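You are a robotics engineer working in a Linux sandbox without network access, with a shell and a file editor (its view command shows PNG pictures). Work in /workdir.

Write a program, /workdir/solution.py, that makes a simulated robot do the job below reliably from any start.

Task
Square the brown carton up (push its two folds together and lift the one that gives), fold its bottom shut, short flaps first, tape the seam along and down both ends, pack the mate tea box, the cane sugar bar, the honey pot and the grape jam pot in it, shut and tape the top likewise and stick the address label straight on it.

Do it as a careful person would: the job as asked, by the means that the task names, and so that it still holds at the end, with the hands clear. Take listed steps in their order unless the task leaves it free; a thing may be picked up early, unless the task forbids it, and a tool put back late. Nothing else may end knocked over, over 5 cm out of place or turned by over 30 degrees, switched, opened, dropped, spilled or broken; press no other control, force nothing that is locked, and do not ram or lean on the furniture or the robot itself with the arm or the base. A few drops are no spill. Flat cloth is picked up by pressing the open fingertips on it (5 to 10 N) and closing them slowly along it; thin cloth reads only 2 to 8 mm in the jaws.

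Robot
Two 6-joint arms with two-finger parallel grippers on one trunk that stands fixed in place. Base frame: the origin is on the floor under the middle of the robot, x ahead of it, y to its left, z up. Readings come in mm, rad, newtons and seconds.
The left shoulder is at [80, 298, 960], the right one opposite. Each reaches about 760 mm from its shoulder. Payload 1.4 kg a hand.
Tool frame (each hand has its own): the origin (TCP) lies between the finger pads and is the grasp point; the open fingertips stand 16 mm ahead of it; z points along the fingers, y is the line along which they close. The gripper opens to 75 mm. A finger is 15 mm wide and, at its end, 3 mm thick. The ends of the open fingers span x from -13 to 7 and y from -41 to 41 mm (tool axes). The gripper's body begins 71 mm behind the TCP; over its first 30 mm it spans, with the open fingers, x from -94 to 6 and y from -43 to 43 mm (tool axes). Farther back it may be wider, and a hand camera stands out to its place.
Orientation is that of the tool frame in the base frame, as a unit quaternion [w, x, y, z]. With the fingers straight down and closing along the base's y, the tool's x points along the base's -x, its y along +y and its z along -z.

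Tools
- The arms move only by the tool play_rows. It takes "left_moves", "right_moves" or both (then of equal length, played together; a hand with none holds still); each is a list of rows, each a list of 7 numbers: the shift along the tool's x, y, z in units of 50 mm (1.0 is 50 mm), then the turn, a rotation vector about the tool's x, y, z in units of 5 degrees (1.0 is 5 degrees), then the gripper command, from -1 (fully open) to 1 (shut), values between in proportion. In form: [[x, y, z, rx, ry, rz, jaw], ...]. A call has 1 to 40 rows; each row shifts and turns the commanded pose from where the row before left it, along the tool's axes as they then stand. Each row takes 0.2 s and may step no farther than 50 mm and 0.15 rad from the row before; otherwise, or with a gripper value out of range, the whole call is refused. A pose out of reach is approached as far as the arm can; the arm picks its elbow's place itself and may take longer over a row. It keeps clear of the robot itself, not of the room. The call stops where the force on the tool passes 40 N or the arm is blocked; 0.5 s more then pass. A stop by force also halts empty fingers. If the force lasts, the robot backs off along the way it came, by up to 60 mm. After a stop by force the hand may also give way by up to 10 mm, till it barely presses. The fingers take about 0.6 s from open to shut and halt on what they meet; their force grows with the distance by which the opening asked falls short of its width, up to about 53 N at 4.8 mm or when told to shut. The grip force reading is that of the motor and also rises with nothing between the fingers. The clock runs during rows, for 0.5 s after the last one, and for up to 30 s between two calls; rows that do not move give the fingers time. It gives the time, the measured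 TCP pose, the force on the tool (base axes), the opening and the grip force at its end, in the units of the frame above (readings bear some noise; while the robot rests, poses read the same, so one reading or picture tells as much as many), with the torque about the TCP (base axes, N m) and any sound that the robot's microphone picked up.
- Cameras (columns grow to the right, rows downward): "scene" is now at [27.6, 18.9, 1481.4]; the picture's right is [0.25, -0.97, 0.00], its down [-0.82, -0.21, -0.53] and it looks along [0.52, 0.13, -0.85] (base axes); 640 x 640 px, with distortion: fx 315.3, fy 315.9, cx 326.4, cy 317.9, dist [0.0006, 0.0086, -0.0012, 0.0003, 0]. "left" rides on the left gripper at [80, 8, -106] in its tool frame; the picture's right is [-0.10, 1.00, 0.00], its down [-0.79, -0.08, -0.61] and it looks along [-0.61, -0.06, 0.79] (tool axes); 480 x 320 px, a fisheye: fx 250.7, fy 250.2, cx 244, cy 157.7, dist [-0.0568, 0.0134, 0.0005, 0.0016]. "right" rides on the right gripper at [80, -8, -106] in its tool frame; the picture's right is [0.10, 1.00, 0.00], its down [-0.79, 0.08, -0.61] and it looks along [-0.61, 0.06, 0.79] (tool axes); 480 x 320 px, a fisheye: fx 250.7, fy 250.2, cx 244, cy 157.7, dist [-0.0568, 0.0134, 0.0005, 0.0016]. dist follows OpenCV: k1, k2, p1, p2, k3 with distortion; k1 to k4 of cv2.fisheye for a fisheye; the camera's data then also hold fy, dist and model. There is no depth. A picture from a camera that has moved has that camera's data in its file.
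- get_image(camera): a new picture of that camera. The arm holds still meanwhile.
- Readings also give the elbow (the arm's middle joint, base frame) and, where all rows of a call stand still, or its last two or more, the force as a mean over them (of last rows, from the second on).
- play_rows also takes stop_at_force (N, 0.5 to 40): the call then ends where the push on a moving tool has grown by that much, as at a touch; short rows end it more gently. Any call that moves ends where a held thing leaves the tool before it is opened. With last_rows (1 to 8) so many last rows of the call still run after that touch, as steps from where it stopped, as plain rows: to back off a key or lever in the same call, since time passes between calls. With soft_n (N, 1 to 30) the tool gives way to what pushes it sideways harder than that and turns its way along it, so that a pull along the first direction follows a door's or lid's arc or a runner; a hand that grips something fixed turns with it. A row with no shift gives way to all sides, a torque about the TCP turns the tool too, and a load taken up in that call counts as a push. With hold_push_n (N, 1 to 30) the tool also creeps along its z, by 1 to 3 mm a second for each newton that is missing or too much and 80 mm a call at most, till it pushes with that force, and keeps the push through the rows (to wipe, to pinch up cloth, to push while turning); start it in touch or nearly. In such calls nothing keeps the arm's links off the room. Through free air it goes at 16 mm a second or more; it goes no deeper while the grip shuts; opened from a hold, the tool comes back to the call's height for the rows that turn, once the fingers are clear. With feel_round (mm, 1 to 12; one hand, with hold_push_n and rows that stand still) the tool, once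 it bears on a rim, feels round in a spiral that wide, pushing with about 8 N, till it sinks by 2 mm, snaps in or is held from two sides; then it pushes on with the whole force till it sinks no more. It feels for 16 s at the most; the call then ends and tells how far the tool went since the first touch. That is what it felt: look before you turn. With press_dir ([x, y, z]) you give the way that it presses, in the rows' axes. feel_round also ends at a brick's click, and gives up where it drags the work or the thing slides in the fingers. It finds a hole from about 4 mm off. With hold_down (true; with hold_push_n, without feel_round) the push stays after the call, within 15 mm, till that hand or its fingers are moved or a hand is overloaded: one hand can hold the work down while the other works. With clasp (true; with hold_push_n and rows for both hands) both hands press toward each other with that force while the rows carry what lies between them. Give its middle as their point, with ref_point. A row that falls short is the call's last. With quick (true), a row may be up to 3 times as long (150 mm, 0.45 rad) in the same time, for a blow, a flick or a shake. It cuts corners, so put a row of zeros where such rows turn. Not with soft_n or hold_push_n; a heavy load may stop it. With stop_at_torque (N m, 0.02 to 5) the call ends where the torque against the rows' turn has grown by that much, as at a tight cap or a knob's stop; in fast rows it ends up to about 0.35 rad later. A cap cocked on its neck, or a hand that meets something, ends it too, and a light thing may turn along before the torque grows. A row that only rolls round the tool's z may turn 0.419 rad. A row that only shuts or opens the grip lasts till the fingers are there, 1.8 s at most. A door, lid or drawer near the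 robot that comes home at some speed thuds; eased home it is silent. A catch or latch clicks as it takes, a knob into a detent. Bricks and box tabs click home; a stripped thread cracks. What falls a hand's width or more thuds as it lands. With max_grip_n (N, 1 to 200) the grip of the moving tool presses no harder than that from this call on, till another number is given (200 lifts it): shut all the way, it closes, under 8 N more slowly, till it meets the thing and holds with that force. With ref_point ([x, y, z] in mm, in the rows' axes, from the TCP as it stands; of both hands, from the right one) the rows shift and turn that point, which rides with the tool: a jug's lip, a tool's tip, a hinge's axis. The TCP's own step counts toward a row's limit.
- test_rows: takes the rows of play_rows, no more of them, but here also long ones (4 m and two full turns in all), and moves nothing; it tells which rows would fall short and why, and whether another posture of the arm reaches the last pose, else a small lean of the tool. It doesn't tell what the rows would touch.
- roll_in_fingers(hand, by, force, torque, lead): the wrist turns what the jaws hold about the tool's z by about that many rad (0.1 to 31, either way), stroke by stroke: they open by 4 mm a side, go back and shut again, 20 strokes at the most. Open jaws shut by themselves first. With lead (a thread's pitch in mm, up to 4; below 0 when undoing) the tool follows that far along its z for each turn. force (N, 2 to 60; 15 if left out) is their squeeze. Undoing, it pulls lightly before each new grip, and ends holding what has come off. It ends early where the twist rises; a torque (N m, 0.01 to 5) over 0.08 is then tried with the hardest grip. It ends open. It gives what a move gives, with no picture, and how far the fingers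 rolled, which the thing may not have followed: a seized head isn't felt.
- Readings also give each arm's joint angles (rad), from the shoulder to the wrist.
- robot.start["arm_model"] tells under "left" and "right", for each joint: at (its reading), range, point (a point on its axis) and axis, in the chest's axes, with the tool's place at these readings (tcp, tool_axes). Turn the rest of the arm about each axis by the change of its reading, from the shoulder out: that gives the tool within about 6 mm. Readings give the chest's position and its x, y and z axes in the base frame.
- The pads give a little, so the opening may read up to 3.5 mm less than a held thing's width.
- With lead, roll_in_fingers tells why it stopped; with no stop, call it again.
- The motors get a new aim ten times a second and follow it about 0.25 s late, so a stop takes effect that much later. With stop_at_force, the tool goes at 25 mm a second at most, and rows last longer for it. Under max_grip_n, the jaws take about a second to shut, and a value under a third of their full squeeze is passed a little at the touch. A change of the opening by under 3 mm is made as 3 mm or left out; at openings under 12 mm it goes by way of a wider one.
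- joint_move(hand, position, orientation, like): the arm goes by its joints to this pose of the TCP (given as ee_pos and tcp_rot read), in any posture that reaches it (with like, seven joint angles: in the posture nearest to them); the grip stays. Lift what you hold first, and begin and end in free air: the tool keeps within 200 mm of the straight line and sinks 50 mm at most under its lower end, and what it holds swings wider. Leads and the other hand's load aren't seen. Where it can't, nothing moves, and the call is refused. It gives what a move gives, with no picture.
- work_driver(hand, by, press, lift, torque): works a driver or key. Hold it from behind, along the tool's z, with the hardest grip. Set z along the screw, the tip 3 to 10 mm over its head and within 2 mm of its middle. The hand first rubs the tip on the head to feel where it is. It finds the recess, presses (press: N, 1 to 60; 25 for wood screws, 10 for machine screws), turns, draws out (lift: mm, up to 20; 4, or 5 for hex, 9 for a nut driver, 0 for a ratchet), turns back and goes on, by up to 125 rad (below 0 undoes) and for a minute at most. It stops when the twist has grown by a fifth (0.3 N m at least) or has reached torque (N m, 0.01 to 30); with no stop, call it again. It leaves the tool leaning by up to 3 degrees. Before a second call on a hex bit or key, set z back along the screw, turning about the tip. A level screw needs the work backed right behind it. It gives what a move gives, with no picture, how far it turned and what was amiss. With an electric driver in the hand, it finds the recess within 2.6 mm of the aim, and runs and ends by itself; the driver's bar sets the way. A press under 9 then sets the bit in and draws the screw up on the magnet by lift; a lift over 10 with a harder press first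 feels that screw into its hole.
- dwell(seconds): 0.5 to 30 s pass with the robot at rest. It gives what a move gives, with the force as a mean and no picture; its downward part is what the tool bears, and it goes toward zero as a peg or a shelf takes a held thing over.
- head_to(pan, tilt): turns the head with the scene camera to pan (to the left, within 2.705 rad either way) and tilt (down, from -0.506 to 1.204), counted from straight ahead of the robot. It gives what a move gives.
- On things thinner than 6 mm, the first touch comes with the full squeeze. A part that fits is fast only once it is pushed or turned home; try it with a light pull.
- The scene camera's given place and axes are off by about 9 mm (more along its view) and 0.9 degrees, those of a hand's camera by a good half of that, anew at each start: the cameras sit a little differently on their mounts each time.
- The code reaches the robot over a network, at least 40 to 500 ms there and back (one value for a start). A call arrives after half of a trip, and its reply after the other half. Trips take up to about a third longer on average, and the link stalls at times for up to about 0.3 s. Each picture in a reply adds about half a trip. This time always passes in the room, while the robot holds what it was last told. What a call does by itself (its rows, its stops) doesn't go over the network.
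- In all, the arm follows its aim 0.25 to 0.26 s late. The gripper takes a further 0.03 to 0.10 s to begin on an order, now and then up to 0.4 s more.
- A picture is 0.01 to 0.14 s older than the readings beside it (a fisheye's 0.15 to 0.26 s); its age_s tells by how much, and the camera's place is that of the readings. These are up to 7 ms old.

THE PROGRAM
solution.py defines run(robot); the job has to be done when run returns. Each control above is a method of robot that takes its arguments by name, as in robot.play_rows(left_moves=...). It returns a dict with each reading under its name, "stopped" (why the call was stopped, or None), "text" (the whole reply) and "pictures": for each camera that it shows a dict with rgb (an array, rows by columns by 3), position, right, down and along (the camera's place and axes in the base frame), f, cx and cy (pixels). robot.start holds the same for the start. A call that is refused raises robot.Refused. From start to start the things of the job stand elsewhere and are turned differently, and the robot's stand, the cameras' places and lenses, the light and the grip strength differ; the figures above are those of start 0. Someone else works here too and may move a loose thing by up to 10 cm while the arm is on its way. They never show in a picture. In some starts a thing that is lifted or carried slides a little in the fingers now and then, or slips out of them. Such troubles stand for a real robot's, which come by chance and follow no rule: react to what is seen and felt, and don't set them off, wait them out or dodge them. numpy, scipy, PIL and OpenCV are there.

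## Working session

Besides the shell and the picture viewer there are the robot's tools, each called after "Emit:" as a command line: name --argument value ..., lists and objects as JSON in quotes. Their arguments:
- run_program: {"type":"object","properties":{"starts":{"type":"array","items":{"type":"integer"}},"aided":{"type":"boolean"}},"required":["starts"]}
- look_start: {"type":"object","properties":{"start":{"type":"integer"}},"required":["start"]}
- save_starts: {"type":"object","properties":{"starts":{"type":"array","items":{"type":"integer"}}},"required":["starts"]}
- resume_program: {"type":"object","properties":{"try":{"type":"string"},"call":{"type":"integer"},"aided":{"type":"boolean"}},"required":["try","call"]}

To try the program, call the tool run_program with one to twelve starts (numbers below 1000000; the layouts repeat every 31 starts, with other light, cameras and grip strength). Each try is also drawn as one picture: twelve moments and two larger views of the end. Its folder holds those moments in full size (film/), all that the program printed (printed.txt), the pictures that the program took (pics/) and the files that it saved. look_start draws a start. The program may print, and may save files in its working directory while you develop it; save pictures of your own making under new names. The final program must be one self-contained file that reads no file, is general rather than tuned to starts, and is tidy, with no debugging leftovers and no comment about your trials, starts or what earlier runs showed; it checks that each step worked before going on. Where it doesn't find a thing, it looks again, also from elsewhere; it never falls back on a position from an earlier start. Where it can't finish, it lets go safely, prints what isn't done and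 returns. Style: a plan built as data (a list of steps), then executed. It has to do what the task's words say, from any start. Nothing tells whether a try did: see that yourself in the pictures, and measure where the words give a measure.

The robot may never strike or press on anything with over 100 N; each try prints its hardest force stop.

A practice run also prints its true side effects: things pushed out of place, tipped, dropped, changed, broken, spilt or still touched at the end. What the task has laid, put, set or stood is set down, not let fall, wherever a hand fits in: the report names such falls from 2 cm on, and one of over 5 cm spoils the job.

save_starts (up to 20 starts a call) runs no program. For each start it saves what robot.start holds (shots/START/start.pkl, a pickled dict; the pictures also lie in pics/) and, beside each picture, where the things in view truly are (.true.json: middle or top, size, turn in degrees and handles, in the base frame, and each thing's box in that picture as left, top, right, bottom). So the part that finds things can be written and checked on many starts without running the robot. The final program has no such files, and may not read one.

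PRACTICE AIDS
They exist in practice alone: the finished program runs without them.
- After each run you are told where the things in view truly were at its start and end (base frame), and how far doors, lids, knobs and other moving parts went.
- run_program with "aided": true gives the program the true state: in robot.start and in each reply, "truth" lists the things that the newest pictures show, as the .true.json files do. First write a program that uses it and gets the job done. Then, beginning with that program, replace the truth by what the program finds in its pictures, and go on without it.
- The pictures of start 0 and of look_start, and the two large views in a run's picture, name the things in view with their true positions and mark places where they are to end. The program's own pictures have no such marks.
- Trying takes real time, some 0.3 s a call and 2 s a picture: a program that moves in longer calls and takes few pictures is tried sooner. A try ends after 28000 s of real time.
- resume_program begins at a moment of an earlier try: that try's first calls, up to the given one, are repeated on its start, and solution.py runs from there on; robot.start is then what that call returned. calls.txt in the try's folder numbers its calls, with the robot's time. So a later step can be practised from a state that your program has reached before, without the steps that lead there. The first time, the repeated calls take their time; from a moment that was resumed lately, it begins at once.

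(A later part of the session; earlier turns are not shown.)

```bash
cd /workdir; cat src/10* src/15* src/20* src/30*
```

```text
import copy
from functools import partial

import cv2
import numpy as np
from scipy.sparse.csgraph import dijkstra
from scipy.spatial.transform import Rotation

# ---------------------------------------------------------------- geometry
# Lengths are in mm and forces in N. Joint angles are in rad, all other angles in degrees.

DEG = np.pi / 180
X, Y, Z = np.eye(3)


def vec(*parts):
    return np.array(parts, float)


def unit(v):
    v = np.asarray(v, float)
    return v / np.linalg.norm(v, axis=-1, keepdims=True)


def norm(v):
    return np.linalg.norm(v, axis=-1)


def wrap(angle, period=360):
    return (angle + period / 2) % period - period / 2


def heading(angle):
    return rot_z(angle)[..., 0]


def bearing(v):
    return np.arctan2(v[1], v[0]) / DEG


def spin(axis, angle):
    """Rotation matrices about the x, y or z axis (0, 1, 2), for one angle or an array of them."""
    angle = np.asarray(angle, float) * DEG
    i, j = (axis + 1) % 3, (axis + 2) % 3
    m = np.zeros(angle.shape + (3, 3))
    m[..., axis, axis] = 1
    m[..., i, i] = m[..., j, j] = np.cos(angle)
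    m[..., j, i] = np.sin(angle)
    m[..., i, j] = -np.sin(angle)
    return m


def rot_x(angle):
    return spin(0, angle)


def rot_y(angle):
    return spin(1, angle)


def rot_z(angle):
    return spin(2, angle)


def from_rotvec(w):
    return Rotation.from_rotvec(w).as_matrix()


def to_rotvec(m):
    return Rotation.from_matrix(m).as_rotvec()


def grid(*ranges):
    """All combinations of the values, as one flat array for each range."""
    return [a.ravel() for a in np.meshgrid(*[np.asarray(r, float) for r in ranges], indexing="ij")]


def pointing(head, tilt=0, lean=0, roll=0):
    """Fingers down, tips swung toward the heading by tilt and to its left by lean, then rolled."""
    return rot_z(head) @ rot_x(lean) @ rot_y(180 - np.asarray(tilt)) @ rot_z(roll)


def outside(excess):
    return norm(np.maximum(excess, 0)) + np.minimum(excess.max(-1), 0)


class Box:
    """An obstacle. The first `work` spheres of a hand, counted from its fingertips, may touch it."""

    def __init__(self, centre, size, axes=np.eye(3), work=0):
        self.centre, self.half = np.asarray(centre, float), np.asarray(size, float) / 2
        self.axes, self.work = axes, work

    def distance(self, points):
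        return outside(np.abs((points - self.centre) @ self.axes) - self.half)


class Can:
    """An upright cylinder as an obstacle."""

    work = 0

    def __init__(self, centre, radius, height):
        self.centre, self.half = centre, vec(radius, height / 2)

    def distance(self, points):
        off = points - self.centre
        return outside(np.stack([norm(off[..., :2]), np.abs(off[..., 2])], -1) - self.half)


class Balls:
    """An obstacle made of spheres."""

    work = 0

    def __init__(self, centres, radii):
        self.centres, self.radii = centres, radii

    def distance(self, points):
        square = (points ** 2).sum(-1)[..., None] + (self.centres ** 2).sum(-1) - 2 * points @ self.centres.T
        return (np.sqrt(np.maximum(square, 0)) - self.radii).min(-1)


# ---------------------------------------------------------------- cameras


class View:
    """A picture with the place and the lens of its camera."""

    def __init__(self, picture):
        self.rgb, self.position = picture["rgb"], np.array(picture["position"], float)
        self.axes = np.column_stack([picture["right"], picture["down"], picture["along"]])
        self.focal, self.middle = vec(picture["f"], picture["fy"]), vec(picture["cx"], picture["cy"])
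        self.lens, self.fisheye = list(picture["dist"]), picture.get("model") == "fisheye"

    def moved(self, change, about=None):
        """The view with its camera turned (a rotation vector in degrees) about a point, and then shifted."""
        other, turn = copy.copy(self), from_rotvec(change[3:] * DEG)
        about = self.position if about is None else about
        other.position, other.axes = about + turn @ (self.position - about) + change[:3], turn @ self.axes
        return other

    def project(self, points):
        local, k = (points - self.position) @ self.axes, self.lens
        if self.fisheye:
            off = norm(local[..., :2]) + 1e-9
            angle = np.arctan2(off, local[..., 2])
            flat = local[..., :2] * (angle * np.polyval(k[3::-1] + [1], angle ** 2) / off)[..., None]
        else:
            flat = local[..., :2] / np.maximum(local[..., 2:], 1)
            square, both = (flat ** 2).sum(-1, keepdims=True), flat.prod(-1, keepdims=True)
            flat = (flat * np.polyval([k[4], k[1], k[0], 1], square) + 2 * both * vec(k[2], k[3])
                    + (square + 2 * flat ** 2) * vec(k[3], k[2]))
        return flat * self.focal + self.middle

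    def rays(self, pixels):
        pixels = np.asarray(pixels, float)
        matrix = np.array([[self.focal[0], 0, self.middle[0]], [0, self.focal[1], self.middle[1]], [0, 0, 1]])
        undistort = cv2.fisheye.undistortPoints if self.fisheye else cv2.undistortPoints
        flat = undistort(pixels.reshape(-1, 1, 2), matrix, np.array(self.lens)).reshape(pixels.shape)
        return unit(np.concatenate([flat, np.ones_like(flat[..., :1])], -1)) @ self.axes.T

    def at_height(self, pixels, height):
        rays = self.rays(pixels)
        return self.position + rays * ((height - self.position[2]) / rays[..., 2])[..., None]


# ---------------------------------------------------------------- arm model

HANDS = ("left", "right")
SIDE = {"left": 1, "right": -1}
OTHER = {"left": "right", "right": "left"}
UPPER_ARM, FOREARM, FOREARM_BEND, WRIST_LINK = 264.0, np.hypot(245, 60), np.arctan2(60, 245), 74.0
WRIST_TO_TCP = vec(44, 0, 166.3)
JOINT_LOW = vec(-2.58, -1.535, 0.035, -1.535, -1.535, -2.059)
JOINT_HIGH = vec(2.58, 2.059, 3.054, 1.535, 1.535, 2.059)
STIFFNESS = vec(80, 80, 80, 10, 10, 10)
TIP = vec(-3, 0, 16)
FULL_OPENING = 75.0
TRUNK = [Box((0, 0, 724), (348, 888, 312)), Box((0, 0, 1200), (70, 70, 700)),
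         Balls(np.array([(46.0, -300, 953), (46, 300, 953)]), vec(85, 85))]

FINGER_BALLS = np.array([(x, y, z, r) for xs, y, z, r in (
    ((-9, 3), 2, 12, 3.5), ((-17, -8, 1), 4, -4, 6), ((-27, -15, -2), 7, -25, 9), ((-40, -22, -7), 13, -52, 14))
    for x in xs], float)
PALM_BALLS = np.array([(x, y, -82, 14) for x in (-80, -55, -30, -8) for y in (-31, 0, 31)] + [
    (-44, 0, -110, 30), (-44, 0, -140, 30), (-44, 0, -170, 32), (0, 0, -131, 10), (20, 0, -128, 10), (40, 0, -125, 10),
    (60, 0, -122, 10), (90, 0, -116, 20)], float)
TIPS, FINGERS = 4, 2 * len(FINGER_BALLS)


# The joints truly stand off their readings by OFFSET, and each arm's base by SHIFT; set_offset gives both.
OFFSET = {hand: np.zeros(6) for hand in HANDS}
SHIFT = {hand: np.zeros(3) for hand in HANDS}
HOME = vec(0, 25, 85, 70, 0, 0) * DEG


def set_offset(hand, offset):
    """The arm is mounted so that its offsets do not move the tool in the home posture."""
    OFFSET[hand], SHIFT[hand] = offset, forward(hand, HOME)[0] - forward(hand, HOME + offset)[0]


def misreading(hand, q):
    """How far the joints are from their readings, with what the links bend more than in the home posture."""
    def levers(q):
        (shoulder, elbow, wrist, centre), (base, _, _, axes) = links(hand, q)
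        return (centre + axes @ vec(10, 0, 66) - np.array([shoulder, elbow, wrist])) @ base[:, 0]

    return OFFSET[hand] + np.r_[0, (levers(q) - levers(HOME)) * vec(3, -2, 6) * DEG / 1000, 0, 0]


def arm_base(hand):
    return vec(60, 300 * SIDE[hand], 960) + SHIFT[hand]


def links(hand, q):
    """Shoulder, elbow, wrist and wrist centre, and the frames after joints 1, 4, 5 and 6."""
    q = np.asarray(q, float) / DEG
    base = rot_z(q[..., 0])
    shoulder = arm_base(hand) + base @ vec(20, 0, 0)
    elbow = shoulder + base @ rot_y(q[..., 1]) @ vec(0, 0, UPPER_ARM)
    fore = base @ rot_y(q[..., 1] + q[..., 2] - 90)
    wrist = elbow + fore @ vec(245, 0, 60)
    pitched = fore @ rot_y(q[..., 3])
    centre = wrist + pitched @ vec(WRIST_LINK, 0, 0)
    yawed = pitched @ rot_z(q[..., 4])
    return (shoulder, elbow, wrist, centre), (base, pitched, yawed, yawed @ rot_x(q[..., 5]) @ rot_y(90))


def forward(hand, q):
    points, frames = links(hand, q)
    return points[3] + frames[3] @ WRIST_TO_TCP, frames[3]


def place_of(hand, q, at=TIP):
    point, axes = forward(hand, q)
    return point + axes @ at


def inverse(hand, point, axes, at=TIP):
    """Joint angles that bring the tool's point `at` to a pose, and their margin to the limits (degrees)."""
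    c = point - axes @ (WRIST_TO_TCP + at) - arm_base(hand)
    q0 = np.arctan2(c[..., 1], c[..., 0])
    m = rot_z(-q0 / DEG) @ axes @ rot_y(-90)
    q4 = np.arcsin(np.clip(m[..., 1, 0], -1, 1))
    pitch = np.arctan2(-m[..., 2, 0], m[..., 0, 0])
    rest = rot_z(-q4 / DEG) @ rot_y(-pitch / DEG) @ m
    q5 = np.arctan2(rest[..., 2, 1], rest[..., 1, 1])
    out = np.hypot(c[..., 0], c[..., 1]) - 20 - WRIST_LINK * np.cos(pitch)
    up = c[..., 2] + WRIST_LINK * np.sin(pitch)
    span = np.hypot(out, up)
    bend = np.arccos(np.clip((span ** 2 - UPPER_ARM ** 2 - FOREARM ** 2) / (2 * UPPER_ARM * FOREARM), -1, 1))
    q1 = np.arctan2(out, up) - np.arctan2(FOREARM * np.sin(bend), UPPER_ARM + FOREARM * np.cos(bend))
    q2 = bend + FOREARM_BEND
    q = np.stack([q0, q1, q2, pitch - q1 - q2 + np.pi / 2, q4, q5], -1)
    return q, np.minimum(joint_margin(q - OFFSET[hand]), (UPPER_ARM + FOREARM - 4 - span) * 0.6)


def nearest(hand, point, axes, at=TIP):
    """As inverse, but the attitude gives way where the wrist is at its limits."""
    for _ in range(8):
        q = within_reach(hand, inverse(hand, point, axes, at)[0], 3)
        axes = forward(hand, q)[1]
    return q


def within_reach(hand, q, margin=1.5):
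    low, high = JOINT_LOW + (vec(0, 0, 23, 0, 0, 0) + margin) * DEG, JOINT_HIGH - margin * DEG
    return np.clip(q, low + OFFSET[hand], high + OFFSET[hand])


def backed(hand, q, by):
    point, axes = forward(hand, q)
    return nearest(hand, point + axes @ TIP + by, axes)


def touching(point, normal, axes):
    """Where the middle of the shut fingertips is when they touch a face at this point."""
    return point + normal * (np.abs(normal @ axes) @ vec(8, 2.5, 0))[..., None]


def joint_margin(q):
    return np.minimum(q - JOINT_LOW, JOINT_HIGH - q).min(-1) / DEG


def jacobian(hand, q, point):
    """Speed (m/rad) of a point that rides with the tool, above the tool's rate of turn."""
    (shoulder, elbow, wrist, centre), (base, pitched, yawed, _) = links(hand, q)
    origins = np.array([arm_base(hand), shoulder, elbow, wrist, centre, centre])
    axes = np.array([Z, base[:, 1], base[:, 1], base[:, 1], pitched[:, 2], yawed[:, 0]])
    return np.vstack([np.cross(axes, point - origins).T / 1000, axes.T])


def loaded(hand, q, force, at=TIP):
    """The joint command under which the soft arm stands at q and pushes with this force."""
    point, axes = forward(hand, q)
    return q + jacobian(hand, q, point + axes @ at)[:3].T @ force / STIFFNESS


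def body(hand, q, opening, extra=None):
    """Centres and radii of spheres that fill the fingers, the hand, what it holds and the arm."""
    fingers = np.repeat(FINGER_BALLS, 2, axis=0)
    fingers[:, 1] = (fingers[:, 1] + opening / 2) * np.tile([1, -1], len(FINGER_BALLS))
    tool = np.vstack([fingers, PALM_BALLS] + ([] if extra is None else [extra]))
    (shoulder, elbow, wrist, centre), (_, pitched, _, axes) = links(hand, q)
    riding = centre[..., None, :] + (tool[:, :3] + WRIST_TO_TCP) @ np.swapaxes(axes, -1, -2)
    arm = [centre + 45 * pitched[..., 2], centre + pitched @ vec(5, 0, 76), wrist + 25 * pitched[..., 2], wrist]
    arm += [wrist + (elbow - wrist) * t for t in (0.25, 0.5, 0.75, 1)]
    arm += [elbow + (shoulder - elbow) * t for t in (0.25, 0.5)]
    return np.concatenate([riding, np.stack(arm, -2)], -2), np.r_[tool[:, 3], 34, 34, 36, 38, 40, 42, 45, 50, 50, 50]


def clearance(hand, q, opening, obstacles, extra=None):
    centres, radii = body(hand, q, opening, extra)
    least = np.full(centres.shape[:-2], 200.0)
    for obstacle in obstacles:
        gap = obstacle.distance(centres) - radii
        least = np.minimum(least, gap[..., obstacle.work:].min(-1))
    for part in TRUNK:
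        least = np.minimum(least, (part.distance(centres) - radii)[..., :-2].min(-1))
    return least


def strain(margin, gap, roomy=22):
    """How poor a posture is: 0 with ample room, 1 with little, over 20 out of reach or in collision."""
    return (np.maximum(0, 1 - margin / 14) ** 2 * 2 + 40 * (margin < 2.5) + 10 * np.maximum(0, -margin)
            + np.maximum(0, 1 - gap / roomy) ** 2 * 3 + 20 * (gap < 0))


class Path:
    """The easiest joint path through stations of (points, attitudes to choose from, obstacles, dislike).

    A rigid path makes the same choice at every station. Its strain is that of its worst posture."""

    def __init__(self, hand, stations, opening=0, at=TIP, extra=None, stride=35, roomy=22, rigid=False):
        self.hand, self.opening, self.extra = hand, opening, extra
        solved = [inverse(hand, point, axes.reshape(-1, 3, 3), at) for point, axes, _, _ in stations]
        least = np.min([margin for _, margin in solved], axis=0) if rigid else None
        layers = []
        for (q, margin), (_, _, obstacles, dislike) in zip(solved, stations):
            reach = least if rigid else margin
            keep = np.flatnonzero(reach >= min(2.5, reach.max()))
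            cost = strain(margin[keep], clearance(hand, q[keep], opening, obstacles, extra), roomy)
            layers.append((q[keep], keep, cost, cost + (dislike + np.zeros(len(q)))[keep]))
        total, back = layers[0][3], []
        for (before, *_), (q, _, _, cost) in zip(layers, layers[1:]):
            if rigid:
                back.append(np.arange(len(q)))
                total = total + cost + 30 * (np.abs(q - before).max(-1) > stride * DEG)
            else:
                jump = np.abs(q[:, None] - before[None]).max(-1) / DEG / stride
                through = total + jump ** 2 + 30 * (jump > 1)
                back.append(through.argmin(1))
                total = through.min(1) + cost
        picks = [int(total.argmin())]
        for step in back[::-1]:
            picks.insert(0, step[picks[0]])
        self.q = np.array([layer[0][i] for layer, i in zip(layers, picks)])
        self.picks = [int(layer[1][i]) for layer, i in zip(layers, picks)]
        self.cost = total.min() / len(layers)
        self.strain = max(layer[2][i] for layer, i in zip(layers, picks))
        self.strain += 30 * (np.abs(np.diff(self.q, axis=0)) > stride * DEG).any()

    def balls(self, index):
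        centres, radii = body(self.hand, self.q[index], self.opening, self.extra)
        return Balls(centres, radii + 6)


def pair_paths(stations, **options):
    """Paths for both hands through their stations that also keep the arms apart."""
    def beside(hand, other):
        return Path(hand, [(point, axes, obstacles + [other.balls(i)], dislike) for i, (point, axes, obstacles, dislike)
                           in enumerate(stations[hand])], **options)

    pairs = []
    for first in HANDS:
        second = beside(OTHER[first], Path(first, stations[first], **options))
        pairs.append({first: beside(first, second), OTHER[first]: second})
        pairs[-1][OTHER[first]] = beside(OTHER[first], pairs[-1][first])
    return min(pairs, key=lambda pair: sum(path.strain + path.cost for path in pair.values()))


# ---------------------------------------------------------------- motion


class Trouble(Exception):
    """A step did not work."""


class Arms:
    """Moves the two arms along paths of true joint angles, and keeps the aims that the motors were last given."""

    def __init__(self, robot):
        self.robot, self.reply = robot, robot.start
        self.aim = {hand: self.read(hand) for hand in HANDS}
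        self.asked = {hand: min(self.opening(hand), FULL_OPENING) for hand in HANDS}
        self.load = {hand: None for hand in HANDS}
        self.adrift = {hand: False for hand in HANDS}
        self.heard = ""

    def call(self, name, **arguments):
        try:
            reply = getattr(self.robot, name)(**arguments)
        except self.robot.Refused as refusal:
            raise Trouble(f"the robot refused a move ({refusal})") from None
        if "left_ee_pos" in reply:
            self.reply = reply
        self.heard += reply.get("heard", "")
        return reply

    def sounds(self):
        """What was heard since this was last asked."""
        heard, self.heard = self.heard, ""
        return heard

    def read(self, hand):
        w, x, y, z = self.reply[hand + "_tcp_rot"]
        axes = Rotation.from_quat([x, y, z, w]).as_matrix()
        return inverse(hand, self.reply[hand + "_ee_pos"] + SHIFT[hand], axes, at=0)[0]

    def pose(self, hand):
        return forward(hand, self.joints(hand))

    def tip(self, hand, at=TIP):
        point, axes = self.pose(hand)
        return point + axes @ at

    def opening(self, hand):
        return self.reply[hand + "_gripper_width"]

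    def joints(self, hand):
        return self.read(hand) + misreading(hand, self.read(hand))

    def aimed(self, hand):
        return self.aim[hand] + misreading(hand, self.aim[hand])

    def balls(self, hand, q=None):
        q = self.joints(hand) if q is None else q
        return Balls(*body(hand, q, self.opening(hand), self.extra(hand)))

    def extra(self, hand):
        return self.load[hand] and self.load[hand].balls

    def bearing_load(self, hand, q):
        load = self.load[hand]
        return q if load is None else loaded(hand, q, Z * load.weight, load.centre)

    def play(self, paths, pace=30):
        """Plays joint paths of equal length, at most `pace` mm a row."""
        paths = {hand: np.vstack([self.aim[hand]] + [within_reach(hand, self.bearing_load(hand, q)) - misreading(hand, q)
                                                     for q in np.atleast_2d(path)]) for hand, path in paths.items()}
        counts = np.max([rows_needed(hand, path, pace) for hand, path in paths.items()], axis=0)
        aims = {hand: np.vstack([np.linspace(a, b, n + 1)[1:] for a, b, n in zip(path, path[1:], counts)])
                for hand, path in paths.items()}
        for first in range(0, counts.sum(), 40):
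            self.send({hand: aims[hand][first:first + 40] for hand in aims})

    def send(self, aims, **options):
        before = dict(self.aim)
        try:
            reply = self.call("play_rows", **{hand + "_moves": self.rows(hand, aims[hand]) for hand in aims}, **options)
        except Trouble:
            self.aim = before
            raise
        short = any(hand + " hand out of reach, approached as far as the arm can" in reply for hand in aims)
        if reply["stopped"] or short:
            for hand in aims:
                self.aim[hand], self.adrift[hand] = self.read(hand), True
            raise Trouble(reply["stopped"] or "a pose was out of reach")

    def anchor(self, hand):
        """After a stop the robot's aim is uncertain; a joint move in free air sets it anew."""
        self.aim[hand], self.adrift[hand] = self.read(hand), False
        self.call("joint_move", hand=hand, position=list(self.reply[hand + "_ee_pos"]),
                  orientation=list(self.reply[hand + "_tcp_rot"]), like=list(self.reply[hand + "_joint angles"]))

    def rows(self, hand, aims):
        rows = []
        for aim in aims:
            (last_point, last_axes), (point, axes) = forward(hand, self.aim[hand]), forward(hand, aim)
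            rows.append([*(last_axes.T @ (point - last_point) / 50).tolist(),
                         *(to_rotvec(last_axes.T @ axes) / (5 * DEG)).tolist(),
                         float(1 - 2 * self.asked[hand] / FULL_OPENING)])
            self.aim[hand] = aim
        return rows

    def grip(self, opening, *hands, **options):
        self.asked.update(dict.fromkeys(hands, opening))
        self.send({hand: [self.aim[hand]] * 4 for hand in hands}, **options)

    def settle(self, goals, within=1.5, at=TIP):
        """Friction leaves a soft arm off its aim; this aims beyond until the point `at` is where the postures put it."""
        for _ in range(4):
            ways = {hand: place_of(hand, q, at) - self.tip(hand, at) for hand, q in goals.items()}
            if max(map(norm, ways.values())) < within:
                break
            self.play({hand: self.unloaded(hand, self.aimed(hand)) + np.clip(q - self.joints(hand), -0.04, 0.04) * 0.8
                       for hand, q in goals.items()}, 8)

    def unloaded(self, hand, q):
        return 2 * q - self.bearing_load(hand, q)

    def relax(self, *hands):
        self.play({hand: self.joints(hand) for hand in hands}, pace=12)

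    def shift(self, ways, pace=15):
        """Moves the fingertips of each hand straight from where they are."""
        parts = np.linspace(0, 1, int(max(map(norm, ways.values())) / 20) + 2)[1:]
        self.play({hand: [backed(hand, self.joints(hand), by * part) for part in parts] for hand, by in ways.items()}, pace)

    def travel(self, hand, goal, obstacles, opening=None, pace=45, trailing=None):
        """Takes one arm through free air to a posture, round the obstacles and the other arm."""
        if opening is not None:
            self.asked[hand] = opening
        if self.adrift[hand]:
            self.anchor(hand)
        obstacles = obstacles + [self.balls(OTHER[hand])]
        widest, extra = max(self.asked[hand], self.opening(hand)), self.extra(hand) if trailing is None else trailing
        self.play({hand: route(hand, self.joints(hand), goal, widest, obstacles, extra)}, pace)

    def is_parked(self, hand):
        return np.abs(self.joints(hand) - parked(hand)).max() < 0.12

    def park(self, hand, obstacles):
        if not self.is_parked(hand):
            self.travel(hand, parked(hand), obstacles)

    def begin(self, starts, obstacles, opening=None):
        """Brings the hands to these postures; an arm that is in the way, or has no posture, is parked first."""
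        def room(hand):
            return clearance(hand, starts[hand], FULL_OPENING, [self.balls(OTHER[hand])], self.extra(hand))

        hands = sorted(starts, key=room, reverse=True)
        if len(hands) == 1 or room(hands[0]) < 30:
            self.park(OTHER[hands[0]], obstacles)
        for hand in hands:
            self.travel(hand, starts[hand], obstacles, opening)


def rows_needed(hand, path, pace):
    points, axes = forward(hand, np.linspace(path[:-1], path[1:], 9))
    shift = 8 * norm(np.diff(points, axis=0)).max(0)
    turn = 8 * norm(np.diff(axes, axis=0).reshape(8, -1, 9)).max(0) / np.sqrt(2)
    sweep = np.abs(np.diff(path, axis=0)).max(1)
    return np.ceil(np.maximum(shift / pace, np.maximum(turn, sweep) / min(0.12, pace * 0.004)) + 1e-6).astype(int)


def parked(hand):
    return inverse(hand, vec(260, 440 * SIDE[hand], 1030), pointing(35 * SIDE[hand], 15))[0]


def route(hand, start, goal, opening, obstacles, extra):
    """The cheapest chain of straight joint moves; the links between candidates are checked only when needed."""
    nodes = [start, goal]
    for end in (start, goal):
        point, axes = forward(hand, end)
        inward = unit((arm_base(hand) - point) * vec(1, 1, 0))
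        for away in (Z, -axes[:, 2], unit(Z + inward), unit(Z - axes[:, 2])):
            for far in (60, 130, 220):
                nodes.append(within_reach(hand, inverse(hand, point + away * far, axes, at=0)[0]))
    random = np.random.default_rng(0)
    between = start + (goal - start) * random.uniform(0, 1, (60, 1))
    nodes += list(within_reach(hand, between + random.normal(vec(0, -0.5, 0, 0, 0, 0), 0.4, (60, 6))))
    nodes = np.array(nodes)
    gaps = clearance(hand, nodes, opening, obstacles, extra)
    usable = gaps > 15
    usable[:2] = True
    nodes, ends = nodes[usable], gaps[:2]
    length = norm((nodes[:, None] - nodes[None]) * vec(450, 450, 350, 200, 200, 120))
    cost, known = length + 30, np.eye(len(nodes), dtype=bool)
    for _ in range(300):
        before = dijkstra(cost, indices=0, return_predecessors=True)[1]
        chain = [1]
        while chain[0]:
            chain.insert(0, before[chain[0]])
        fresh = [(a, b) for a, b in zip(chain, chain[1:]) if not known[a, b]]
        if not fresh:
            break
        for a, b in fresh:
            q = np.linspace(nodes[a], nodes[b], int(length[a, b] / 16) + 3)
            wanted = np.full(len(q), 30.0)
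            for end, gap in zip((start, goal), ends):
                wanted = np.minimum(wanted, gap - 1 + 0.15 * norm(forward(hand, q)[0] - forward(hand, end)[0]))
            lack = np.maximum(0, wanted - clearance(hand, q, opening, obstacles, extra))
            cost[a, b] = cost[b, a] = length[a, b] + 30 + lack.max() ** 2 * 4 + lack.sum() * 3
            known[a, b] = known[b, a] = True
    return nodes[chain[1:]]
```

```bash
cd /workdir; cat src/40* src/50* src/55*
```

```text
# ---------------------------------------------------------------- the things of the job

TABLE = 740.0
LENGTH, WIDTH, HEIGHT, FLAP, CARD = 224.0, 154.0, 101.0, 75.0, 4.0
GYRATION = 130.0
GOODS = {"tea": (95, 52, 42), "sugar": (80, 48, 36), "honey": (52, 52, 46), "jam": (52, 52, 46)}
POTS = ("honey", "jam")


def solids(name, pose):
    """The obstacles that a thing makes at this x, y and yaw."""
    axes = rot_z(pose[2])

    def at(x, y, z):
        return vec(*pose[:2], TABLE) + axes @ vec(x, y, z)

    if name in POTS:
        return [Can(at(0, 0, 23), 26, 46)]
    if name in GOODS:
        return [Box(at(0, 0, GOODS[name][2] / 2), GOODS[name], axes)]
    return {"label": [Box(at(26, 0, 37), (118, 120, 75), axes), Box(at(0, 0, 74), (114, 76, 2), axes)],
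            "gun": [Can(at(0, 0, 29), 53, 58), Box(at(-121, -32, 24), (122, 24, 48), axes),
                    Box(at(-60, -30, 29), (50, 50, 58), axes), Box(at(85, -32, 28), (100, 28, 56), axes @ rot_z(-38))],
            "leaflet": [Box(at(92, 0, 120), (50, 430, 330), axes @ rot_y(30))]}[name]


class Bench(list):
    """The obstacles that these things make on a table with this near edge and these sides."""

    def __init__(self, poses, near, right, left):
        super().__init__(solid for name, pose in poses.items() for solid in solids(name, pose))
        self.near, self.right, self.left = near, right, left

    def crowding(self, carton, roomy, inset=0):
        """How poor a place is for the carton, whose middle has to be `inset` from the table's edge."""
        return strain(90, carton.room(self), roomy) + 30 * (carton.centre[0] < self.near + inset)


class Carton:
    """The carton: its middle, its axes (x along the long walls, z through the ends) and its corner angle.

    Flap angles count from open (0) to shut (90), for the ends +z and -z and the walls +x, -x, +y and -y."""

    def __init__(self, centre, axes, upper=(0, 0, 0, 0), lower=(0, 0, 0, 0), corner=90):
        self.centre, self.axes, self.corner = np.asarray(centre, float), axes, corner
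        self.upper, self.lower = list(upper), list(lower)

    def but(self, **changes):
        return Carton(**{**vars(self), **changes})

    def folded(self, angles):
        """The same carton with the upper flaps of this dict at their angles."""
        return self.but(upper=[angles.get(index, angle) for index, angle in enumerate(self.upper)])

    def half_round(self, axis):
        """The same carton, described in axes that are turned half round their x (0) or z (2)."""
        if axis == 2:
            order = (1, 0, 3, 2)
            return Carton(self.centre, self.axes @ rot_z(180), *[[end[k] for k in order] for end in (self.upper, self.lower)], self.corner)
        order = (0, 1, 3, 2)
        return Carton(self.centre, self.axes @ rot_x(180), *[[end[k] for k in order] for end in (self.lower, self.upper)], 180 - self.corner)

    def facing(self):
        """The same carton, described so that its wall 3 is the nearer long one."""
        return self.half_round(2) if self.axes[:, 0] @ heading(-45) < 0 else self

    def is_taped(self):
        """Whether its lower end is shut."""
        return max(self.lower) > 80

    def seam_gap(self):
        return WIDTH - FLAP * np.sin(vec(*self.upper[2:]) * DEG).sum()

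    def place(self, x=0.0, y=0.0, z=0.0):
        return self.centre + np.stack(np.broadcast_arrays(x, y, z), -1) @ self.axes.T

    def wall(self, index):
        """Middle, outward normal and width of a wall."""
        sign, across = (1, -1)[index % 2], self.axes @ heading(self.corner)
        if index < 2:
            return self.centre + sign * self.axes[:, 0] * LENGTH / 2, sign * np.cross(across, self.axes[:, 2]), WIDTH
        return self.centre + sign * across * WIDTH / 2, sign * self.axes[:, 1], LENGTH

    def flap(self, index, angle, end=1):
        """Middle of the hinge, direction from it to the free edge and outward normal of a flap."""
        middle, normal, _ = self.wall(index)
        up, cos, sin = self.axes[:, 2] * end, np.cos(angle * DEG), np.sin(angle * DEG)
        return middle + up * (HEIGHT / 2 - CARD * (index < 2)), up * cos - normal * sin, normal * cos + up * sin

    def boxes(self, work=(), skip=(), by=TIPS):
        """The panels as obstacles. Walls are numbered 0 to 3, upper flaps 4 to 7 and lower flaps 8 to 11."""
        parts = []
        for index in range(4):
            middle, normal, width = self.wall(index)
            parts.append((middle, normal, self.axes[:, 2], width + CARD, HEIGHT))
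        for end, angles in ((1, self.upper), (-1, self.lower)):
            for index, angle in enumerate(angles):
                hinge, along, normal = self.flap(index, angle, end)
                parts.append((hinge + along * FLAP / 2, normal, along, self.wall(index)[2] - 6, FLAP))
        return [Box(middle, (CARD, width, length), np.column_stack([normal, np.cross(along, normal), along]),
                    by * (k in work)) for k, (middle, normal, along, width, length) in enumerate(parts) if k not in skip]

    def outline(self):
        """Points along the edges of all panels."""
        along = np.linspace(-1, 1, 7)
        rim = np.array([(0, a, b) for a in along for b in (-1, 1)] + [(0, a, 0) for a in (-1, 0, 1)])
        return np.vstack([box.centre + rim * box.half @ box.axes.T for box in self.boxes()])

    def room(self, things):
        points = self.outline()
        return min(thing.distance(points).min() for thing in things)

    def rested(self, above=0.0):
        return self.but(centre=self.centre + Z * (TABLE + CARD / 2 + above - self.outline()[:, 2].min()))


def lying(front, yaw, corner):
    """The carton on the long wall whose middle is at `front`. Its end +z is the bottom."""
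    axes = rot_z(yaw) @ rot_x(90)
    return Carton(vec(*front[:2], TABLE + CARD / 2) + axes @ heading(corner) * WIDTH / 2, axes, corner=corner)


def standing(x, y, yaw, **state):
    return Carton(vec(x, y, 0), rot_z(yaw), **state).rested()


def nudged(flat, spot, inward):
    """The states of the flat carton after each 20 mm that a fingertip pushes its edge at this spot."""
    states = [flat]
    for _ in range(6):
        now = states[-1]
        push = now.axes @ inward
        lever = np.cross(now.axes @ spot, push)[2] / GYRATION
        step = 20 / (1 + lever ** 2)
        states.append(now.but(centre=now.centre + push * step, axes=rot_z(lever * step / GYRATION / DEG) @ now.axes))
    return states


def pitched(tube, angle):
    """The lying tube with its bottom end lifted by this angle."""
    hinge, along, _ = tube.flap(3, 0, -1)
    edge, turn = hinge + along * FLAP, from_rotvec(np.cross(tube.axes[:, 2], Z) * angle * DEG)
    return tube.but(centre=edge + turn @ (tube.centre - edge), axes=turn @ tube.axes)


def carried(first, last, above=15.0):
    """The states of the carton as it is lifted, turned and set down again."""
    turn = to_rotvec(last.axes @ first.axes.T)
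    steps = int(max(norm(turn) / (18 * DEG), norm(last.centre - first.centre) / 60, 1)) + 2
    return [first] + [first.but(centre=first.centre + (last.centre - first.centre) * part,
                                axes=from_rotvec(turn * part) @ first.axes).rested(above)
                      for part in np.linspace(0, 1, steps)] + [last]


def crosswise(carton):
    """The level direction across the carton's long walls that points to the left."""
    return carton.axes[:, 1] * np.sign(carton.axes[1, 1])


def tumbled(first, goal, spot, hanging):
    """The states of the carton as it is lifted at a spot till it hangs at this angle, and rolled down on its next side."""
    feet = np.array([point for point in goal.outline() if point[2] < TABLE + 8])
    edge, falling, rising = feet[(feet @ np.cross(crosswise(goal), Z)).argmin()], [], []
    for angle in np.linspace(hanging, 90, int((90 - hanging) / 12) + 2):
        back = from_rotvec(crosswise(goal) * (angle - 90) * DEG)
        falling.append(goal.but(centre=edge + back @ (goal.centre - edge), axes=back @ goal.axes))
    swing = bearing(crosswise(goal)) - bearing(crosswise(first))
    for part in np.linspace(0, 1, 7):
        axes = rot_z(swing * part) @ from_rotvec(crosswise(first) * hanging * part * DEG) @ first.axes
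        place = first.place(*spot) + (falling[0].place(*spot) - first.place(*spot)) * part
        rising.append(first.but(centre=place - axes @ spot, axes=axes).rested(min(14, 30 * part)))
    return rising + falling


# ---------------------------------------------------------------- finding things in pictures
# A tone is log(red / green), log(blue / green) and log(green), counted from the table's own colour.

TONES = {"table": ((0, 0, -0.25), (0.1, 0.12, 0.8)), "card": ((0.33, -0.12, -0.45), (0.13, 0.15, 0.7)),
         "white": ((0.15, 0.19, 0.3), (0.1, 0.1, 0.4)), "sugar": ((0.2, 0.04, 0.25), (0.08, 0.1, 0.25)),
         "jam": ((0.72, 0.9, -1.0), (0.3, 0.35, 0.6)), "honey": ((0.24, -0.6, 0.17), (0.13, 0.25, 0.3)),
         "tea": ((-0.3, -0.38, -0.3), (0.19, 0.24, 0.6)), "red": ((1.25, 0.15, -1.0), (0.5, 0.3, 0.7)),
         "dark": ((0.15, 0.22, -1.9), (0.25, 0.3, 0.8))}


def sample(image, pixels):
    """The picture's values at these pixels, not a number outside it."""
    flat = np.ascontiguousarray(pixels, np.float32).reshape(-1, 1, 2)
    parts = [cv2.remap(image, part, None, cv2.INTER_LINEAR, borderValue=[np.nan] * 4)
             for part in np.array_split(flat, len(flat) // 30000 + 1)]
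    return np.concatenate(parts).reshape(pixels.shape[:-1] + image.shape[2:])


def tones_of(view, balls):
    """The picture's tones, not a number where these spheres hide the room."""
    light = np.log(cv2.GaussianBlur(view.rgb.astype(np.float32), (0, 0), 0.6) + 4)
    tones = np.dstack([light[..., 0] - light[..., 1], light[..., 2] - light[..., 1], light[..., 1]])
    top = sample(tones, view.project(np.column_stack(grid(range(380, 740, 12), range(-520, 520, 12), [TABLE]))))
    green = top[(top[:, 0] < -0.04) & (top[:, 1] < -0.04) & (top[:, 2] > 4.3)]
    tones -= np.median(green, axis=0) if len(green) > 30 else vec(-0.17, -0.18, 5.14)
    hidden = np.zeros(tones.shape[:2], np.uint8)
    for part in balls:
        for ray, pixel, radius in zip(part.centres - view.position, view.project(part.centres), part.radii):
            if ray @ view.axes[:, 2] > radius + 15:
                cv2.circle(hidden, pixel.astype(int).tolist(), int(view.focal[0] * (radius + 4) / norm(ray)) + 3, 1, -1)
    tones[hidden > 0] = np.nan
    return tones


def likeness(tones, name):
    """From 0 to 1, how much each pixel has this colour."""
    middle, spread = TONES[name]
    return 1 / (1 + (((tones - np.float32(middle)) / np.float32(spread)) ** 2).sum(-1) ** 3)


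def line(a, b, inside, step=8):
    """Edge points: rows of a point, the edge's direction and a direction to its inside."""
    count = max(1, int(norm(b - a) / step))
    points = a + (b - a) * ((np.arange(count) + 0.5) / count)[:, None]
    return np.stack([points, np.tile(unit(b - a), (count, 1)), unit(inside - points)], 1)


def rim(corners, step=8):
    return np.vstack([line(a, b, np.mean(corners, 0), step) for a, b in zip(corners, np.roll(corners, -1, 0))])


def disc(middle, radius):
    return rim(middle + heading(np.arange(0, 360, 15)) * radius)


def oblong(middle, length, width):
    return rim(middle + np.array([(1, 1, 0), (-1, 1, 0), (-1, -1, 0), (1, -1, 0)]) * vec(length, width, 0) / 2)


def block(middle, size, eye):
    """The edges that bound a cuboid as it is seen from the eye."""
    half, edges = vec(*size) / 2, []
    for k, a, b in zip(*grid(range(3), (-1, 1), (-1, 1))):
        along, u, v = np.roll(np.eye(3), -int(k), 0)
        point = middle + (a * u + b * v) * half
        if a * u @ (eye - point) * (b * v @ (eye - point)) < 0:
            edges.append(line(point - along * half, point + along * half, middle))
    return np.vstack(edges)


def placed(edges, pose):
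    """Edges moved to a pose on the table: x, y and yaw."""
    moved = edges @ rot_z(pose[2]).T
    moved[:, 0, :2] += pose[:2]
    return moved


def across(view, edges):
    """Where edge points lie in the picture, and the picture's direction out of the edge."""
    at, ahead, inside = view.project(np.stack([edges[:, 0] + shift for shift in (0, edges[:, 1], edges[:, 2])]))
    out = unit((ahead - at)[:, ::-1] * vec(1, -1) + 1e-9)
    return at, out * np.where((out * (inside - at)).sum(-1) > 0, -1, 1)[:, None]


def steps_found(image, at, out, reach):
    """Across each edge point, how far off the picture's value falls most, and by how much."""
    offsets = np.arange(-reach - 1.5, reach + 1.6, 0.5)
    profile = sample(image, at[:, None] + out[:, None] * offsets[:, None])
    fall = profile[:, :-4] - profile[:, 4:]
    fall = np.nan_to_num(norm(fall) if fall.ndim == 3 else fall)
    best = (fall * np.exp(-0.5 * (offsets[2:-2] / reach) ** 2))[:, 1:-1].argmax(1) + 1
    before, peak, after = (fall[np.arange(len(at)), best + k] for k in (-1, 0, 1))
    nudge = np.clip(0.25 * (after - before) / np.maximum(2 * peak - before - after, 1e-3), -0.25, 0.25)
    return offsets[2:-2][best] + nudge, peak


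def refine(model, start, spread, reaches, usable=None, first=None):
    """Fits numbers so that a model's edges lie on those in the pictures; also gives the trust in each point.

    model(numbers) lists (view, image, edges); usable(numbers) may give a weight for each edge point."""
    numbers, spread = np.array(start if first is None else first, float), np.asarray(spread, float)
    for reach in reaches:
        found = []
        for view, image, edges in model(numbers):
            at, out = across(view, edges)
            offset, strength = steps_found(image, at, out, reach)
            found.append((at + out * offset[:, None], out, np.clip(strength * 4 - 0.6, 0, 1)))
        target, out, weight = map(np.concatenate, zip(*found))
        weight = weight * (usable(numbers) if usable else 1)

        def miss(trial):
            return ((np.vstack([view.project(edges[:, 0]) for view, _, edges in model(trial)]) - target) * out).sum(-1)

        now, change = miss(numbers), np.zeros(len(numbers))
        slope = np.column_stack([(miss(numbers + step) - now) * 50 for step in np.diag(spread / 50)])
        for _ in range(6):
            trust = weight / (1 + ((now + slope @ change) / (0.6 + reach / 4)) ** 2) ** 2
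            change = -np.linalg.solve(slope.T * trust @ slope / 2 + np.eye(len(numbers)),
                                      slope.T * trust @ now / 2 + (numbers - start) / spread)
        numbers = numbers + change * spread
    return numbers, trust


class Look:
    """How a thing looks: its colour, that round it, its size and its edges for an eye in its own frame."""

    def __init__(self, colour, ground, size, edges, turns=(0, 180), solid=False):
        self.colour, self.ground, self.size, self.edges, self.turns, self.solid = colour, ground, size, edges, turns, solid

    def image(self, view):
< truncated lines 305-311 >
...The place within these bounds where a patch of the thing's colour and size stands out most."""
        x, y = np.meshgrid(*[np.arange(a - 60, b + 60, 4.0) for a, b in zip(low, high)])
        tones = sample(view.tones, view.project(np.dstack([x, y, np.full(x.shape, TABLE + self.size[2])])))
        colour, ground = (np.nan_to_num(likeness(tones, name)) for name in (self.colour, self.ground))
        inner, outer = (int(self.size[1] / 4),) * 2, (int(self.size[0] / 4) + 12,) * 2
        score = (cv2.blur(colour, inner) + 0.3 * cv2.blur(ground - colour, outer))[15:-15, 15:-15]
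        best = np.unravel_index(score.argmax(), score.shape)
        return vec(x[15:, 15:][best], y[15:, 15:][best])

    def find(self, view, low, high):
        """The thing's pose within these bounds, and how much of its outline shows there (0 to 1)."""
        image, middle, options = self.image(view), self.spot(view, low, high), []
        shifts = np.column_stack(grid(*[np.linspace(-1, 1, 15) * (12 + self.size[1] / 6)] * 2, [0]))
        centre = vec(*middle, TABLE + self.size[2])
        moves = view.project(centre + shifts) - view.project(centre)
        for yaw in np.arange(*self.turns, 900 / self.size[0]):
            at, out = across(view, placed(self.outline(view, (*middle, yaw)), (*middle, yaw)))
            fall = sum(sample(image, at - out * d + moves[:, None]) - sample(image, at + out * d + moves[:, None])
                       for d in (1.5, 3.5))
            scores = np.nan_to_num(fall).mean(1)
            options.append((scores.max(), vec(*middle + shifts[scores.argmax(), :2], yaw)))
        pose = max(options, key=lambda option: option[0])[1]
        edges = self.outline(view, pose)
        pose, trust = refine(lambda pose: [(view, image, placed(edges, pose))], pose, (10, 10, 10), (5, 3, 2))
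        return pose, trust.mean()

    def confirm(self, view, pose):
        """The thing's pose in a close view, if it is still about where it was, and how much of its outline shows.

        The hand's shadow falls on it there, so only its hue counts."""
        hue, edges = np.float32(TONES[self.colour][0][:2]), self.outline(view, pose)
        image = np.clip(view.tones[..., :2] @ hue / (hue @ hue) * 2.5 - 0.75, 0, 1)
        image = cv2.morphologyEx(np.nan_to_num(image), cv2.MORPH_CLOSE, np.ones((9, 9))) + 0 * image
        pose, _ = refine(lambda pose: [(view, image, placed(edges, pose))], pose, (6, 6, 5), (16, 12, 8, 5, 3))
        at, out = across(view, placed(edges, pose))
        falls = sample(image, at - out * 3.5) - sample(image, at + out * 3.5)
        return pose, np.nansum(falls) / max(12, np.isfinite(falls).sum())


def box_look(colour):
    size = GOODS[colour]
    return Look(colour, "table", size, lambda eye: block(Z * (TABLE + size[2] / 2), size, eye), solid=True)


def pot_look(colour):
    return Look(colour, "table", GOODS[colour], lambda eye: disc(Z * (TABLE + 45), 25.5), turns=(0, 1))


def flat_edges(eye):
    """The flat carton's outline: that of its lower layer toward the eye, and that of its upper layer elsewhere."""
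    edges = []
    for side in (1, -1):
        long, short = side * eye[1] > 126, side * eye[0] > 186
        height = 1 if short else 11 + 2 * side
        ends = [((-180, 126.5), (32, 126.5), 0), ((40, 126.5), (180, 126.5), 9)] if long else [
            ((-180, 126.5), (-40, 126.5), 4), ((-30, 126.5), (180, 126.5), 13)]
        ends += [((side * x, a), (side * x, b), height) for x, a, b in ((183, -120, -56), (186, -46, 46), (183, 56, 120))]
        edges += [line(vec(a[0], a[1] * side, TABLE + z), vec(b[0], b[1] * side, TABLE + z), Z * TABLE) for a, b, z in ends]
    return np.vstack(edges)


LOOKS = {"flat": Look("card", "table", (370, 251, 11), flat_edges),
         "tea": box_look("tea"), "sugar": box_look("sugar"),
         "honey": pot_look("honey"), "jam": pot_look("jam"),
         "label": Look("white", "dark", (114, 76, 75), lambda eye: oblong(Z * (TABLE + 75), 114, 76), turns=(-85, 85)),
         "gun": Look("red", "table", (72, 72, 57), lambda eye: np.vstack(
             [disc(Z * (TABLE + 57), 36), block(vec(-121, -30.5, TABLE + 29), (118, 19, 36), eye)]), turns=(0, 360))}
STUCK_LABEL = Look("white", "card", (114, 76, 107), lambda eye: oblong(Z * (TABLE + 107), 114, 76))
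WORK_AREA = ((290, -620), (730, 580))


def find_things(view, names, carton=None):
    """The poses of those of the named things that show in the view, beside the carton."""
    if carton:
        view.tones[cv2.dilate(silhouette(view, carton.boxes()), np.ones((7, 7))) > 0] = np.nan
    sights = {name: LOOKS[name].find(view, *WORK_AREA) for name in LOOKS if name in names}
    return {name: pose for name, (pose, shown) in sights.items() if shown > 0.3}


def find_table(view):
    """The near edge and the two sides of the table's top."""
    x, y = np.meshgrid(np.arange(150, 900, 4.0), np.arange(-900, 900, 4.0), indexing="ij")
    green = likeness(sample(view.tones, view.project(np.dstack([x, y, np.full(x.shape, TABLE)]))), "table") > 0.5
    sides = y[0, green.sum(0) > 25]
    return x[green.sum(1) > 60, 0].min(), sides.min(), sides.max()


def find_leaflet(view):
    """The middle of the foot of the biggest white thing behind the work, and its yaw."""
    behind = np.zeros(view.rgb.shape[:2], np.uint8)
    corners = np.column_stack(grid((600, 1150), (-550, 500), (TABLE, TABLE + 280)))
    cv2.fillConvexPoly(behind, cv2.convexHull(view.project(corners).astype(np.int32)), 1)
    _, labels, stats, _ = cv2.connectedComponentsWithStats(behind * (likeness(view.tones, "white") > 0.6))
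    pixels = np.argwhere(labels == 1 + stats[1:, cv2.CC_STAT_AREA].argmax())[:, ::-1]
    left, right = view.at_height(pixels[(pixels @ np.array([(-0.6, 0.6), (1, 1)])).argmax(0)], TABLE)
    return vec(*(left + right)[:2] / 2, bearing(left - right) - 90)


def right_way_round(view, pose):
    """The flat carton's pose, turned half round if the slots between its flaps show there."""
    slots = np.stack(np.broadcast_arrays(np.arange(-39, -26, 2), np.r_[-115:-55:8, 60:120:8][:, None], 12), -1)
    poses = [pose, vec(*pose[:2], wrap(pose[2] + 180))]
    return min(poses, key=lambda pose: np.nanmean(sample(view.tones, view.project(
        slots @ rot_z(pose[2]).T + vec(*pose[:2], TABLE)))[..., 2].min(-1)))


PANEL_CORNERS = np.array([(0, 1, 1), (0, -1, 1), (0, -1, -1), (0, 1, -1)])


def panel_corners(boxes):
    return np.array([box.centre + PANEL_CORNERS * box.half @ box.axes.T for box in boxes])


def panel_edges(boxes):
    corners, parts = panel_corners(boxes), np.linspace(0.06, 0.94, 12)[:, None, None, None]
    along = np.roll(corners, -1, 1) - corners
    points = corners + along * parts
    return np.stack(np.broadcast_arrays(points, unit(along), unit(corners.mean(1, keepdims=True) - points)), -2).reshape(-1, 3, 3)


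def in_sight(eye, points, boxes):
    """Which of the points no panel hides."""
    seen = np.ones(len(points), bool)
    for box in boxes:
        start, way = (points - box.centre) @ box.axes, unit(eye - points) @ box.axes
        far = -start[:, 0] / np.where(abs(way[:, 0]) > 1e-6, way[:, 0], 1e-6)
        seen &= (far < 5) | (np.abs(start + way * far[:, None]) > box.half + 2)[:, 1:].any(1)
    return seen


def silhouette(view, boxes):
    mask = np.zeros(view.rgb.shape[:2], np.uint8)
    for corners in view.project(panel_corners(boxes)):
        cv2.fillConvexPoly(mask, np.rint(corners * 16).astype(np.int32), 1, shift=4)
    return mask


def fit_carton(view, expected):
    """Fits the carton's place, corner and upper flaps; gives the evidence, how much of it looks like card, and the fit."""
    upright, prone = np.abs(expected.axes[2, :0:-1]) > 0.7
    firm = expected.is_taped()
    cover = np.nan_to_num(likeness(view.tones, "card") - likeness(view.tones, "table") - likeness(view.tones, "white") / 2)
    shades = view.tones * np.float32((3, 2, 1.5))

    def state(numbers):
        x, y, turn, corner, *upper = numbers
        height = TABLE + CARD / 2 + np.sin(corner * DEG) * WIDTH / 2 if prone else expected.centre[2]
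        return expected.but(centre=vec(x, y, height), axes=rot_z(turn) @ expected.axes, corner=corner, upper=upper)

    def best_shift(numbers):
        carton = state(numbers)
        mask = silhouette(view, carton.boxes())
        left, top, wide, high = cv2.boundingRect(mask)
        window = np.pad(cover, 45)[top:top + high + 90, left:left + wide + 90]
        _, score, _, at = cv2.minMaxLoc(cv2.matchTemplate(window, np.float32(mask[top:top + high, left:left + wide]), cv2.TM_CCORR))
        return score, np.r_[view.at_height(view.project(carton.centre) + at - 45, carton.centre[2])[:2], numbers[2:]]

    def evidence(numbers):
        boxes = state(numbers).boxes()
        edges = panel_edges(boxes)
        edges = edges[in_sight(view.position, edges[:, 0], boxes)]
        strength = steps_found(shades, *across(view, edges), 1)[1]
        return (np.minimum(strength, 0.45) - 0.22).sum() + (cover * silhouette(view, boxes)).sum() / 25

    def scan(numbers, index, values):
        return max((np.r_[numbers[:index], value, numbers[index + 1:]] for value in values), key=evidence)

    def visible(numbers):
        boxes = state(numbers).boxes()
        return in_sight(view.position, panel_edges(boxes)[:, 0], boxes)

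    def settled(numbers, reaches):
        return refine(lambda numbers: [(view, shades, panel_edges(state(numbers).boxes()))], numbers,
                      [8, 8, 5, 0.1 if firm else 5] + [8 if upright else 0.5] * 4, reaches, visible)[0]

    numbers = vec(*expected.centre[:2], 0, expected.corner, *expected.upper)
    corners = np.r_[2, 15:121:12] - numbers[3] if prone else np.arange(-30, 31, 10)
    for turns, corners in ((range(-40, 41, 8), corners), (range(-6, 7, 2), np.arange(-6, 7, 3))):
        corners = [90] if firm else numbers[3] + corners
        numbers = max((best_shift(np.r_[numbers[:2], numbers[2] + turn, max(2, corner), numbers[4:]])
                       for turn in turns for corner in corners), key=lambda option: option[0])[1]
    numbers = settled(numbers, (5, 3))
    for index in range(4, 8) if upright else ():
        numbers = scan(numbers, index, range(-16, 101, 4))
    numbers = settled(numbers, (4, 3, 2))
    carton = state(np.r_[numbers[:3], max(2, numbers[3]), numbers[4:]])
    inside = view.tones[silhouette(view, carton.boxes()) > 0]
    return evidence(numbers), 1 - np.nanmean(likeness(inside, "table") + likeness(inside, "white")) * 4, carton


# ---------------------------------------------------------------- looking

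HEAD_PANS, HEAD_TILT = (0.0, 0.25, -0.25), 1.05
SURVEY_POSTURES = {
    "left": ((17, 24, 118, 16, -58, -52), (-21, 47, 64, 65, -61, -36), (-46, 45, 58, 68, 25, -91),
             (-15, 38, 67, 73, 1, 6), (-57, 51, 64, 68, 34, 101), (0, -29, 156, 15, -17, 106)),
    "right": ((-22, 24, 109, 51, 55, 92), (31, -16, 149, -14, 28, 105), (53, 19, 98, 62, -31, 51),
              (18, 29, 86, 48, -4, -35), (34, 41, 70, 78, -12, -100), (75, 32, 104, 30, -64, -98))}
CAMERA_SPREAD = {"scene": vec(7, 6, 9, 0.55, 0.55, 0.55), **dict.fromkeys(HANDS, vec(4.5, 3.5, 6, 0.3, 0.3, 0.3))}
JOINT_SPREAD, VIEW_SPREAD = vec(0.45, 0.35, 0.5, 2.7, 1.8, 2.5), vec(1.2, 1.2, 1.2, 0.2, 0.2, 0.2)
LANDMARKS = ("flat", "honey", "jam", "label", "tea", "sugar")


class Eyes:
    """Takes pictures and knows how far off the cameras sit on their mounts."""

    def __init__(self, arms):
        self.arms, self.errors, self.mounts = arms, {camera: np.zeros(6) for camera in CAMERA_SPREAD}, {}
        for hand in HANDS:
            view, (point, axes) = View(arms.reply["pictures"][hand]), forward(hand, arms.read(hand))
            self.mounts[hand] = axes.T @ (view.position - point), axes.T @ view.axes

    def corrected(self, view):
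        if view.camera == "scene":
            return view.moved(self.errors["scene"])
        point, axes = forward(view.camera, view.joints + misreading(view.camera, view.joints))
        other, (place, attitude), error = copy.copy(view), self.mounts[view.camera], self.errors[view.camera]
        other.position, other.axes = point + axes @ (place + error[:3]), axes @ from_rotvec(error[3:] * DEG) @ attitude
        return other

    def raw(self, camera):
        view = View(self.arms.call("get_image", camera=camera)["pictures"][camera])
        view.camera = camera
        if camera in HANDS:
            axes = view.axes @ self.mounts[camera][1].T
            view.joints = inverse(camera, view.position + SHIFT[camera] - axes @ self.mounts[camera][0], axes, at=0)[0]
        view.tones = tones_of(self.corrected(view), [self.arms.balls(hand) for hand in HANDS])
        view.shades = np.where(np.isnan(view.tones), np.nan, view.rgb / 100).astype(np.float32)
        return view

    def look(self, camera="scene"):
        return self.corrected(self.raw(camera))

    def calibrate(self, views, poses):
        """Finds the joints' offsets and the cameras' errors with which all views agree on where the things are."""
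        def model(numbers):
            sixes, places = numbers[:-3 * len(poses)].reshape(-1, 6), numbers[-3 * len(poses):].reshape(-1, 3)
            self.errors = dict(zip(CAMERA_SPREAD, sixes))
            for hand, offset in zip(HANDS, sixes[3:]):
                set_offset(hand, offset * DEG)
            seen = [self.corrected(view).moved(change) for view, change in zip(views, [np.zeros(6), *sixes[5:]])]
            return [(seen[k], image, placed(edges, places[n])) for k, n, image, edges in sights]

        spread = np.concatenate([*CAMERA_SPREAD.values(), *[JOINT_SPREAD] * 2, *[VIEW_SPREAD] * (len(views) - 1)])
        numbers = start = np.r_[spread * 0, np.ravel(list(poses.values()))]
        for rough, reaches in ((True, (32, 22, 14, 9, 6, 4)), (False, (3, 2))):
            sights = [(k, n, LOOKS[name].image(view) if rough else view.shades, LOOKS[name].outline(view, pose))
                      for k, view in enumerate(views) for n, (name, pose) in enumerate(poses.items())
                      if name == "flat" or not np.isnan(sample(view.tones, view.project(vec(*pose[:2], TABLE)))).any()]
            numbers, trust = refine(model, start, np.r_[spread, (40, 40, 5) * len(poses)], reaches, first=numbers)
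        model(numbers)
        return trust.mean()

    def carton(self, guesses):
        """The carton as the likeliest of the guesses has it, about where that stands or else where most card shows."""
        view = self.look()
        middle = LOOKS["flat"].spot(view, *WORK_AREA)
        elsewhere = [guess.but(centre=vec(*middle, guess.centre[2]), axes=rot_z(turn) @ guess.axes)
                     for guess in guesses for turn in (0, 65, -65)]
        for tries in (guesses, elsewhere):
            _, shown, carton = max((fit_carton(view, guess) for guess in tries), key=lambda fit: fit[0])
            if shown > 0.6:
                return carton
        raise Trouble("the carton is not to be seen as it should stand")
```

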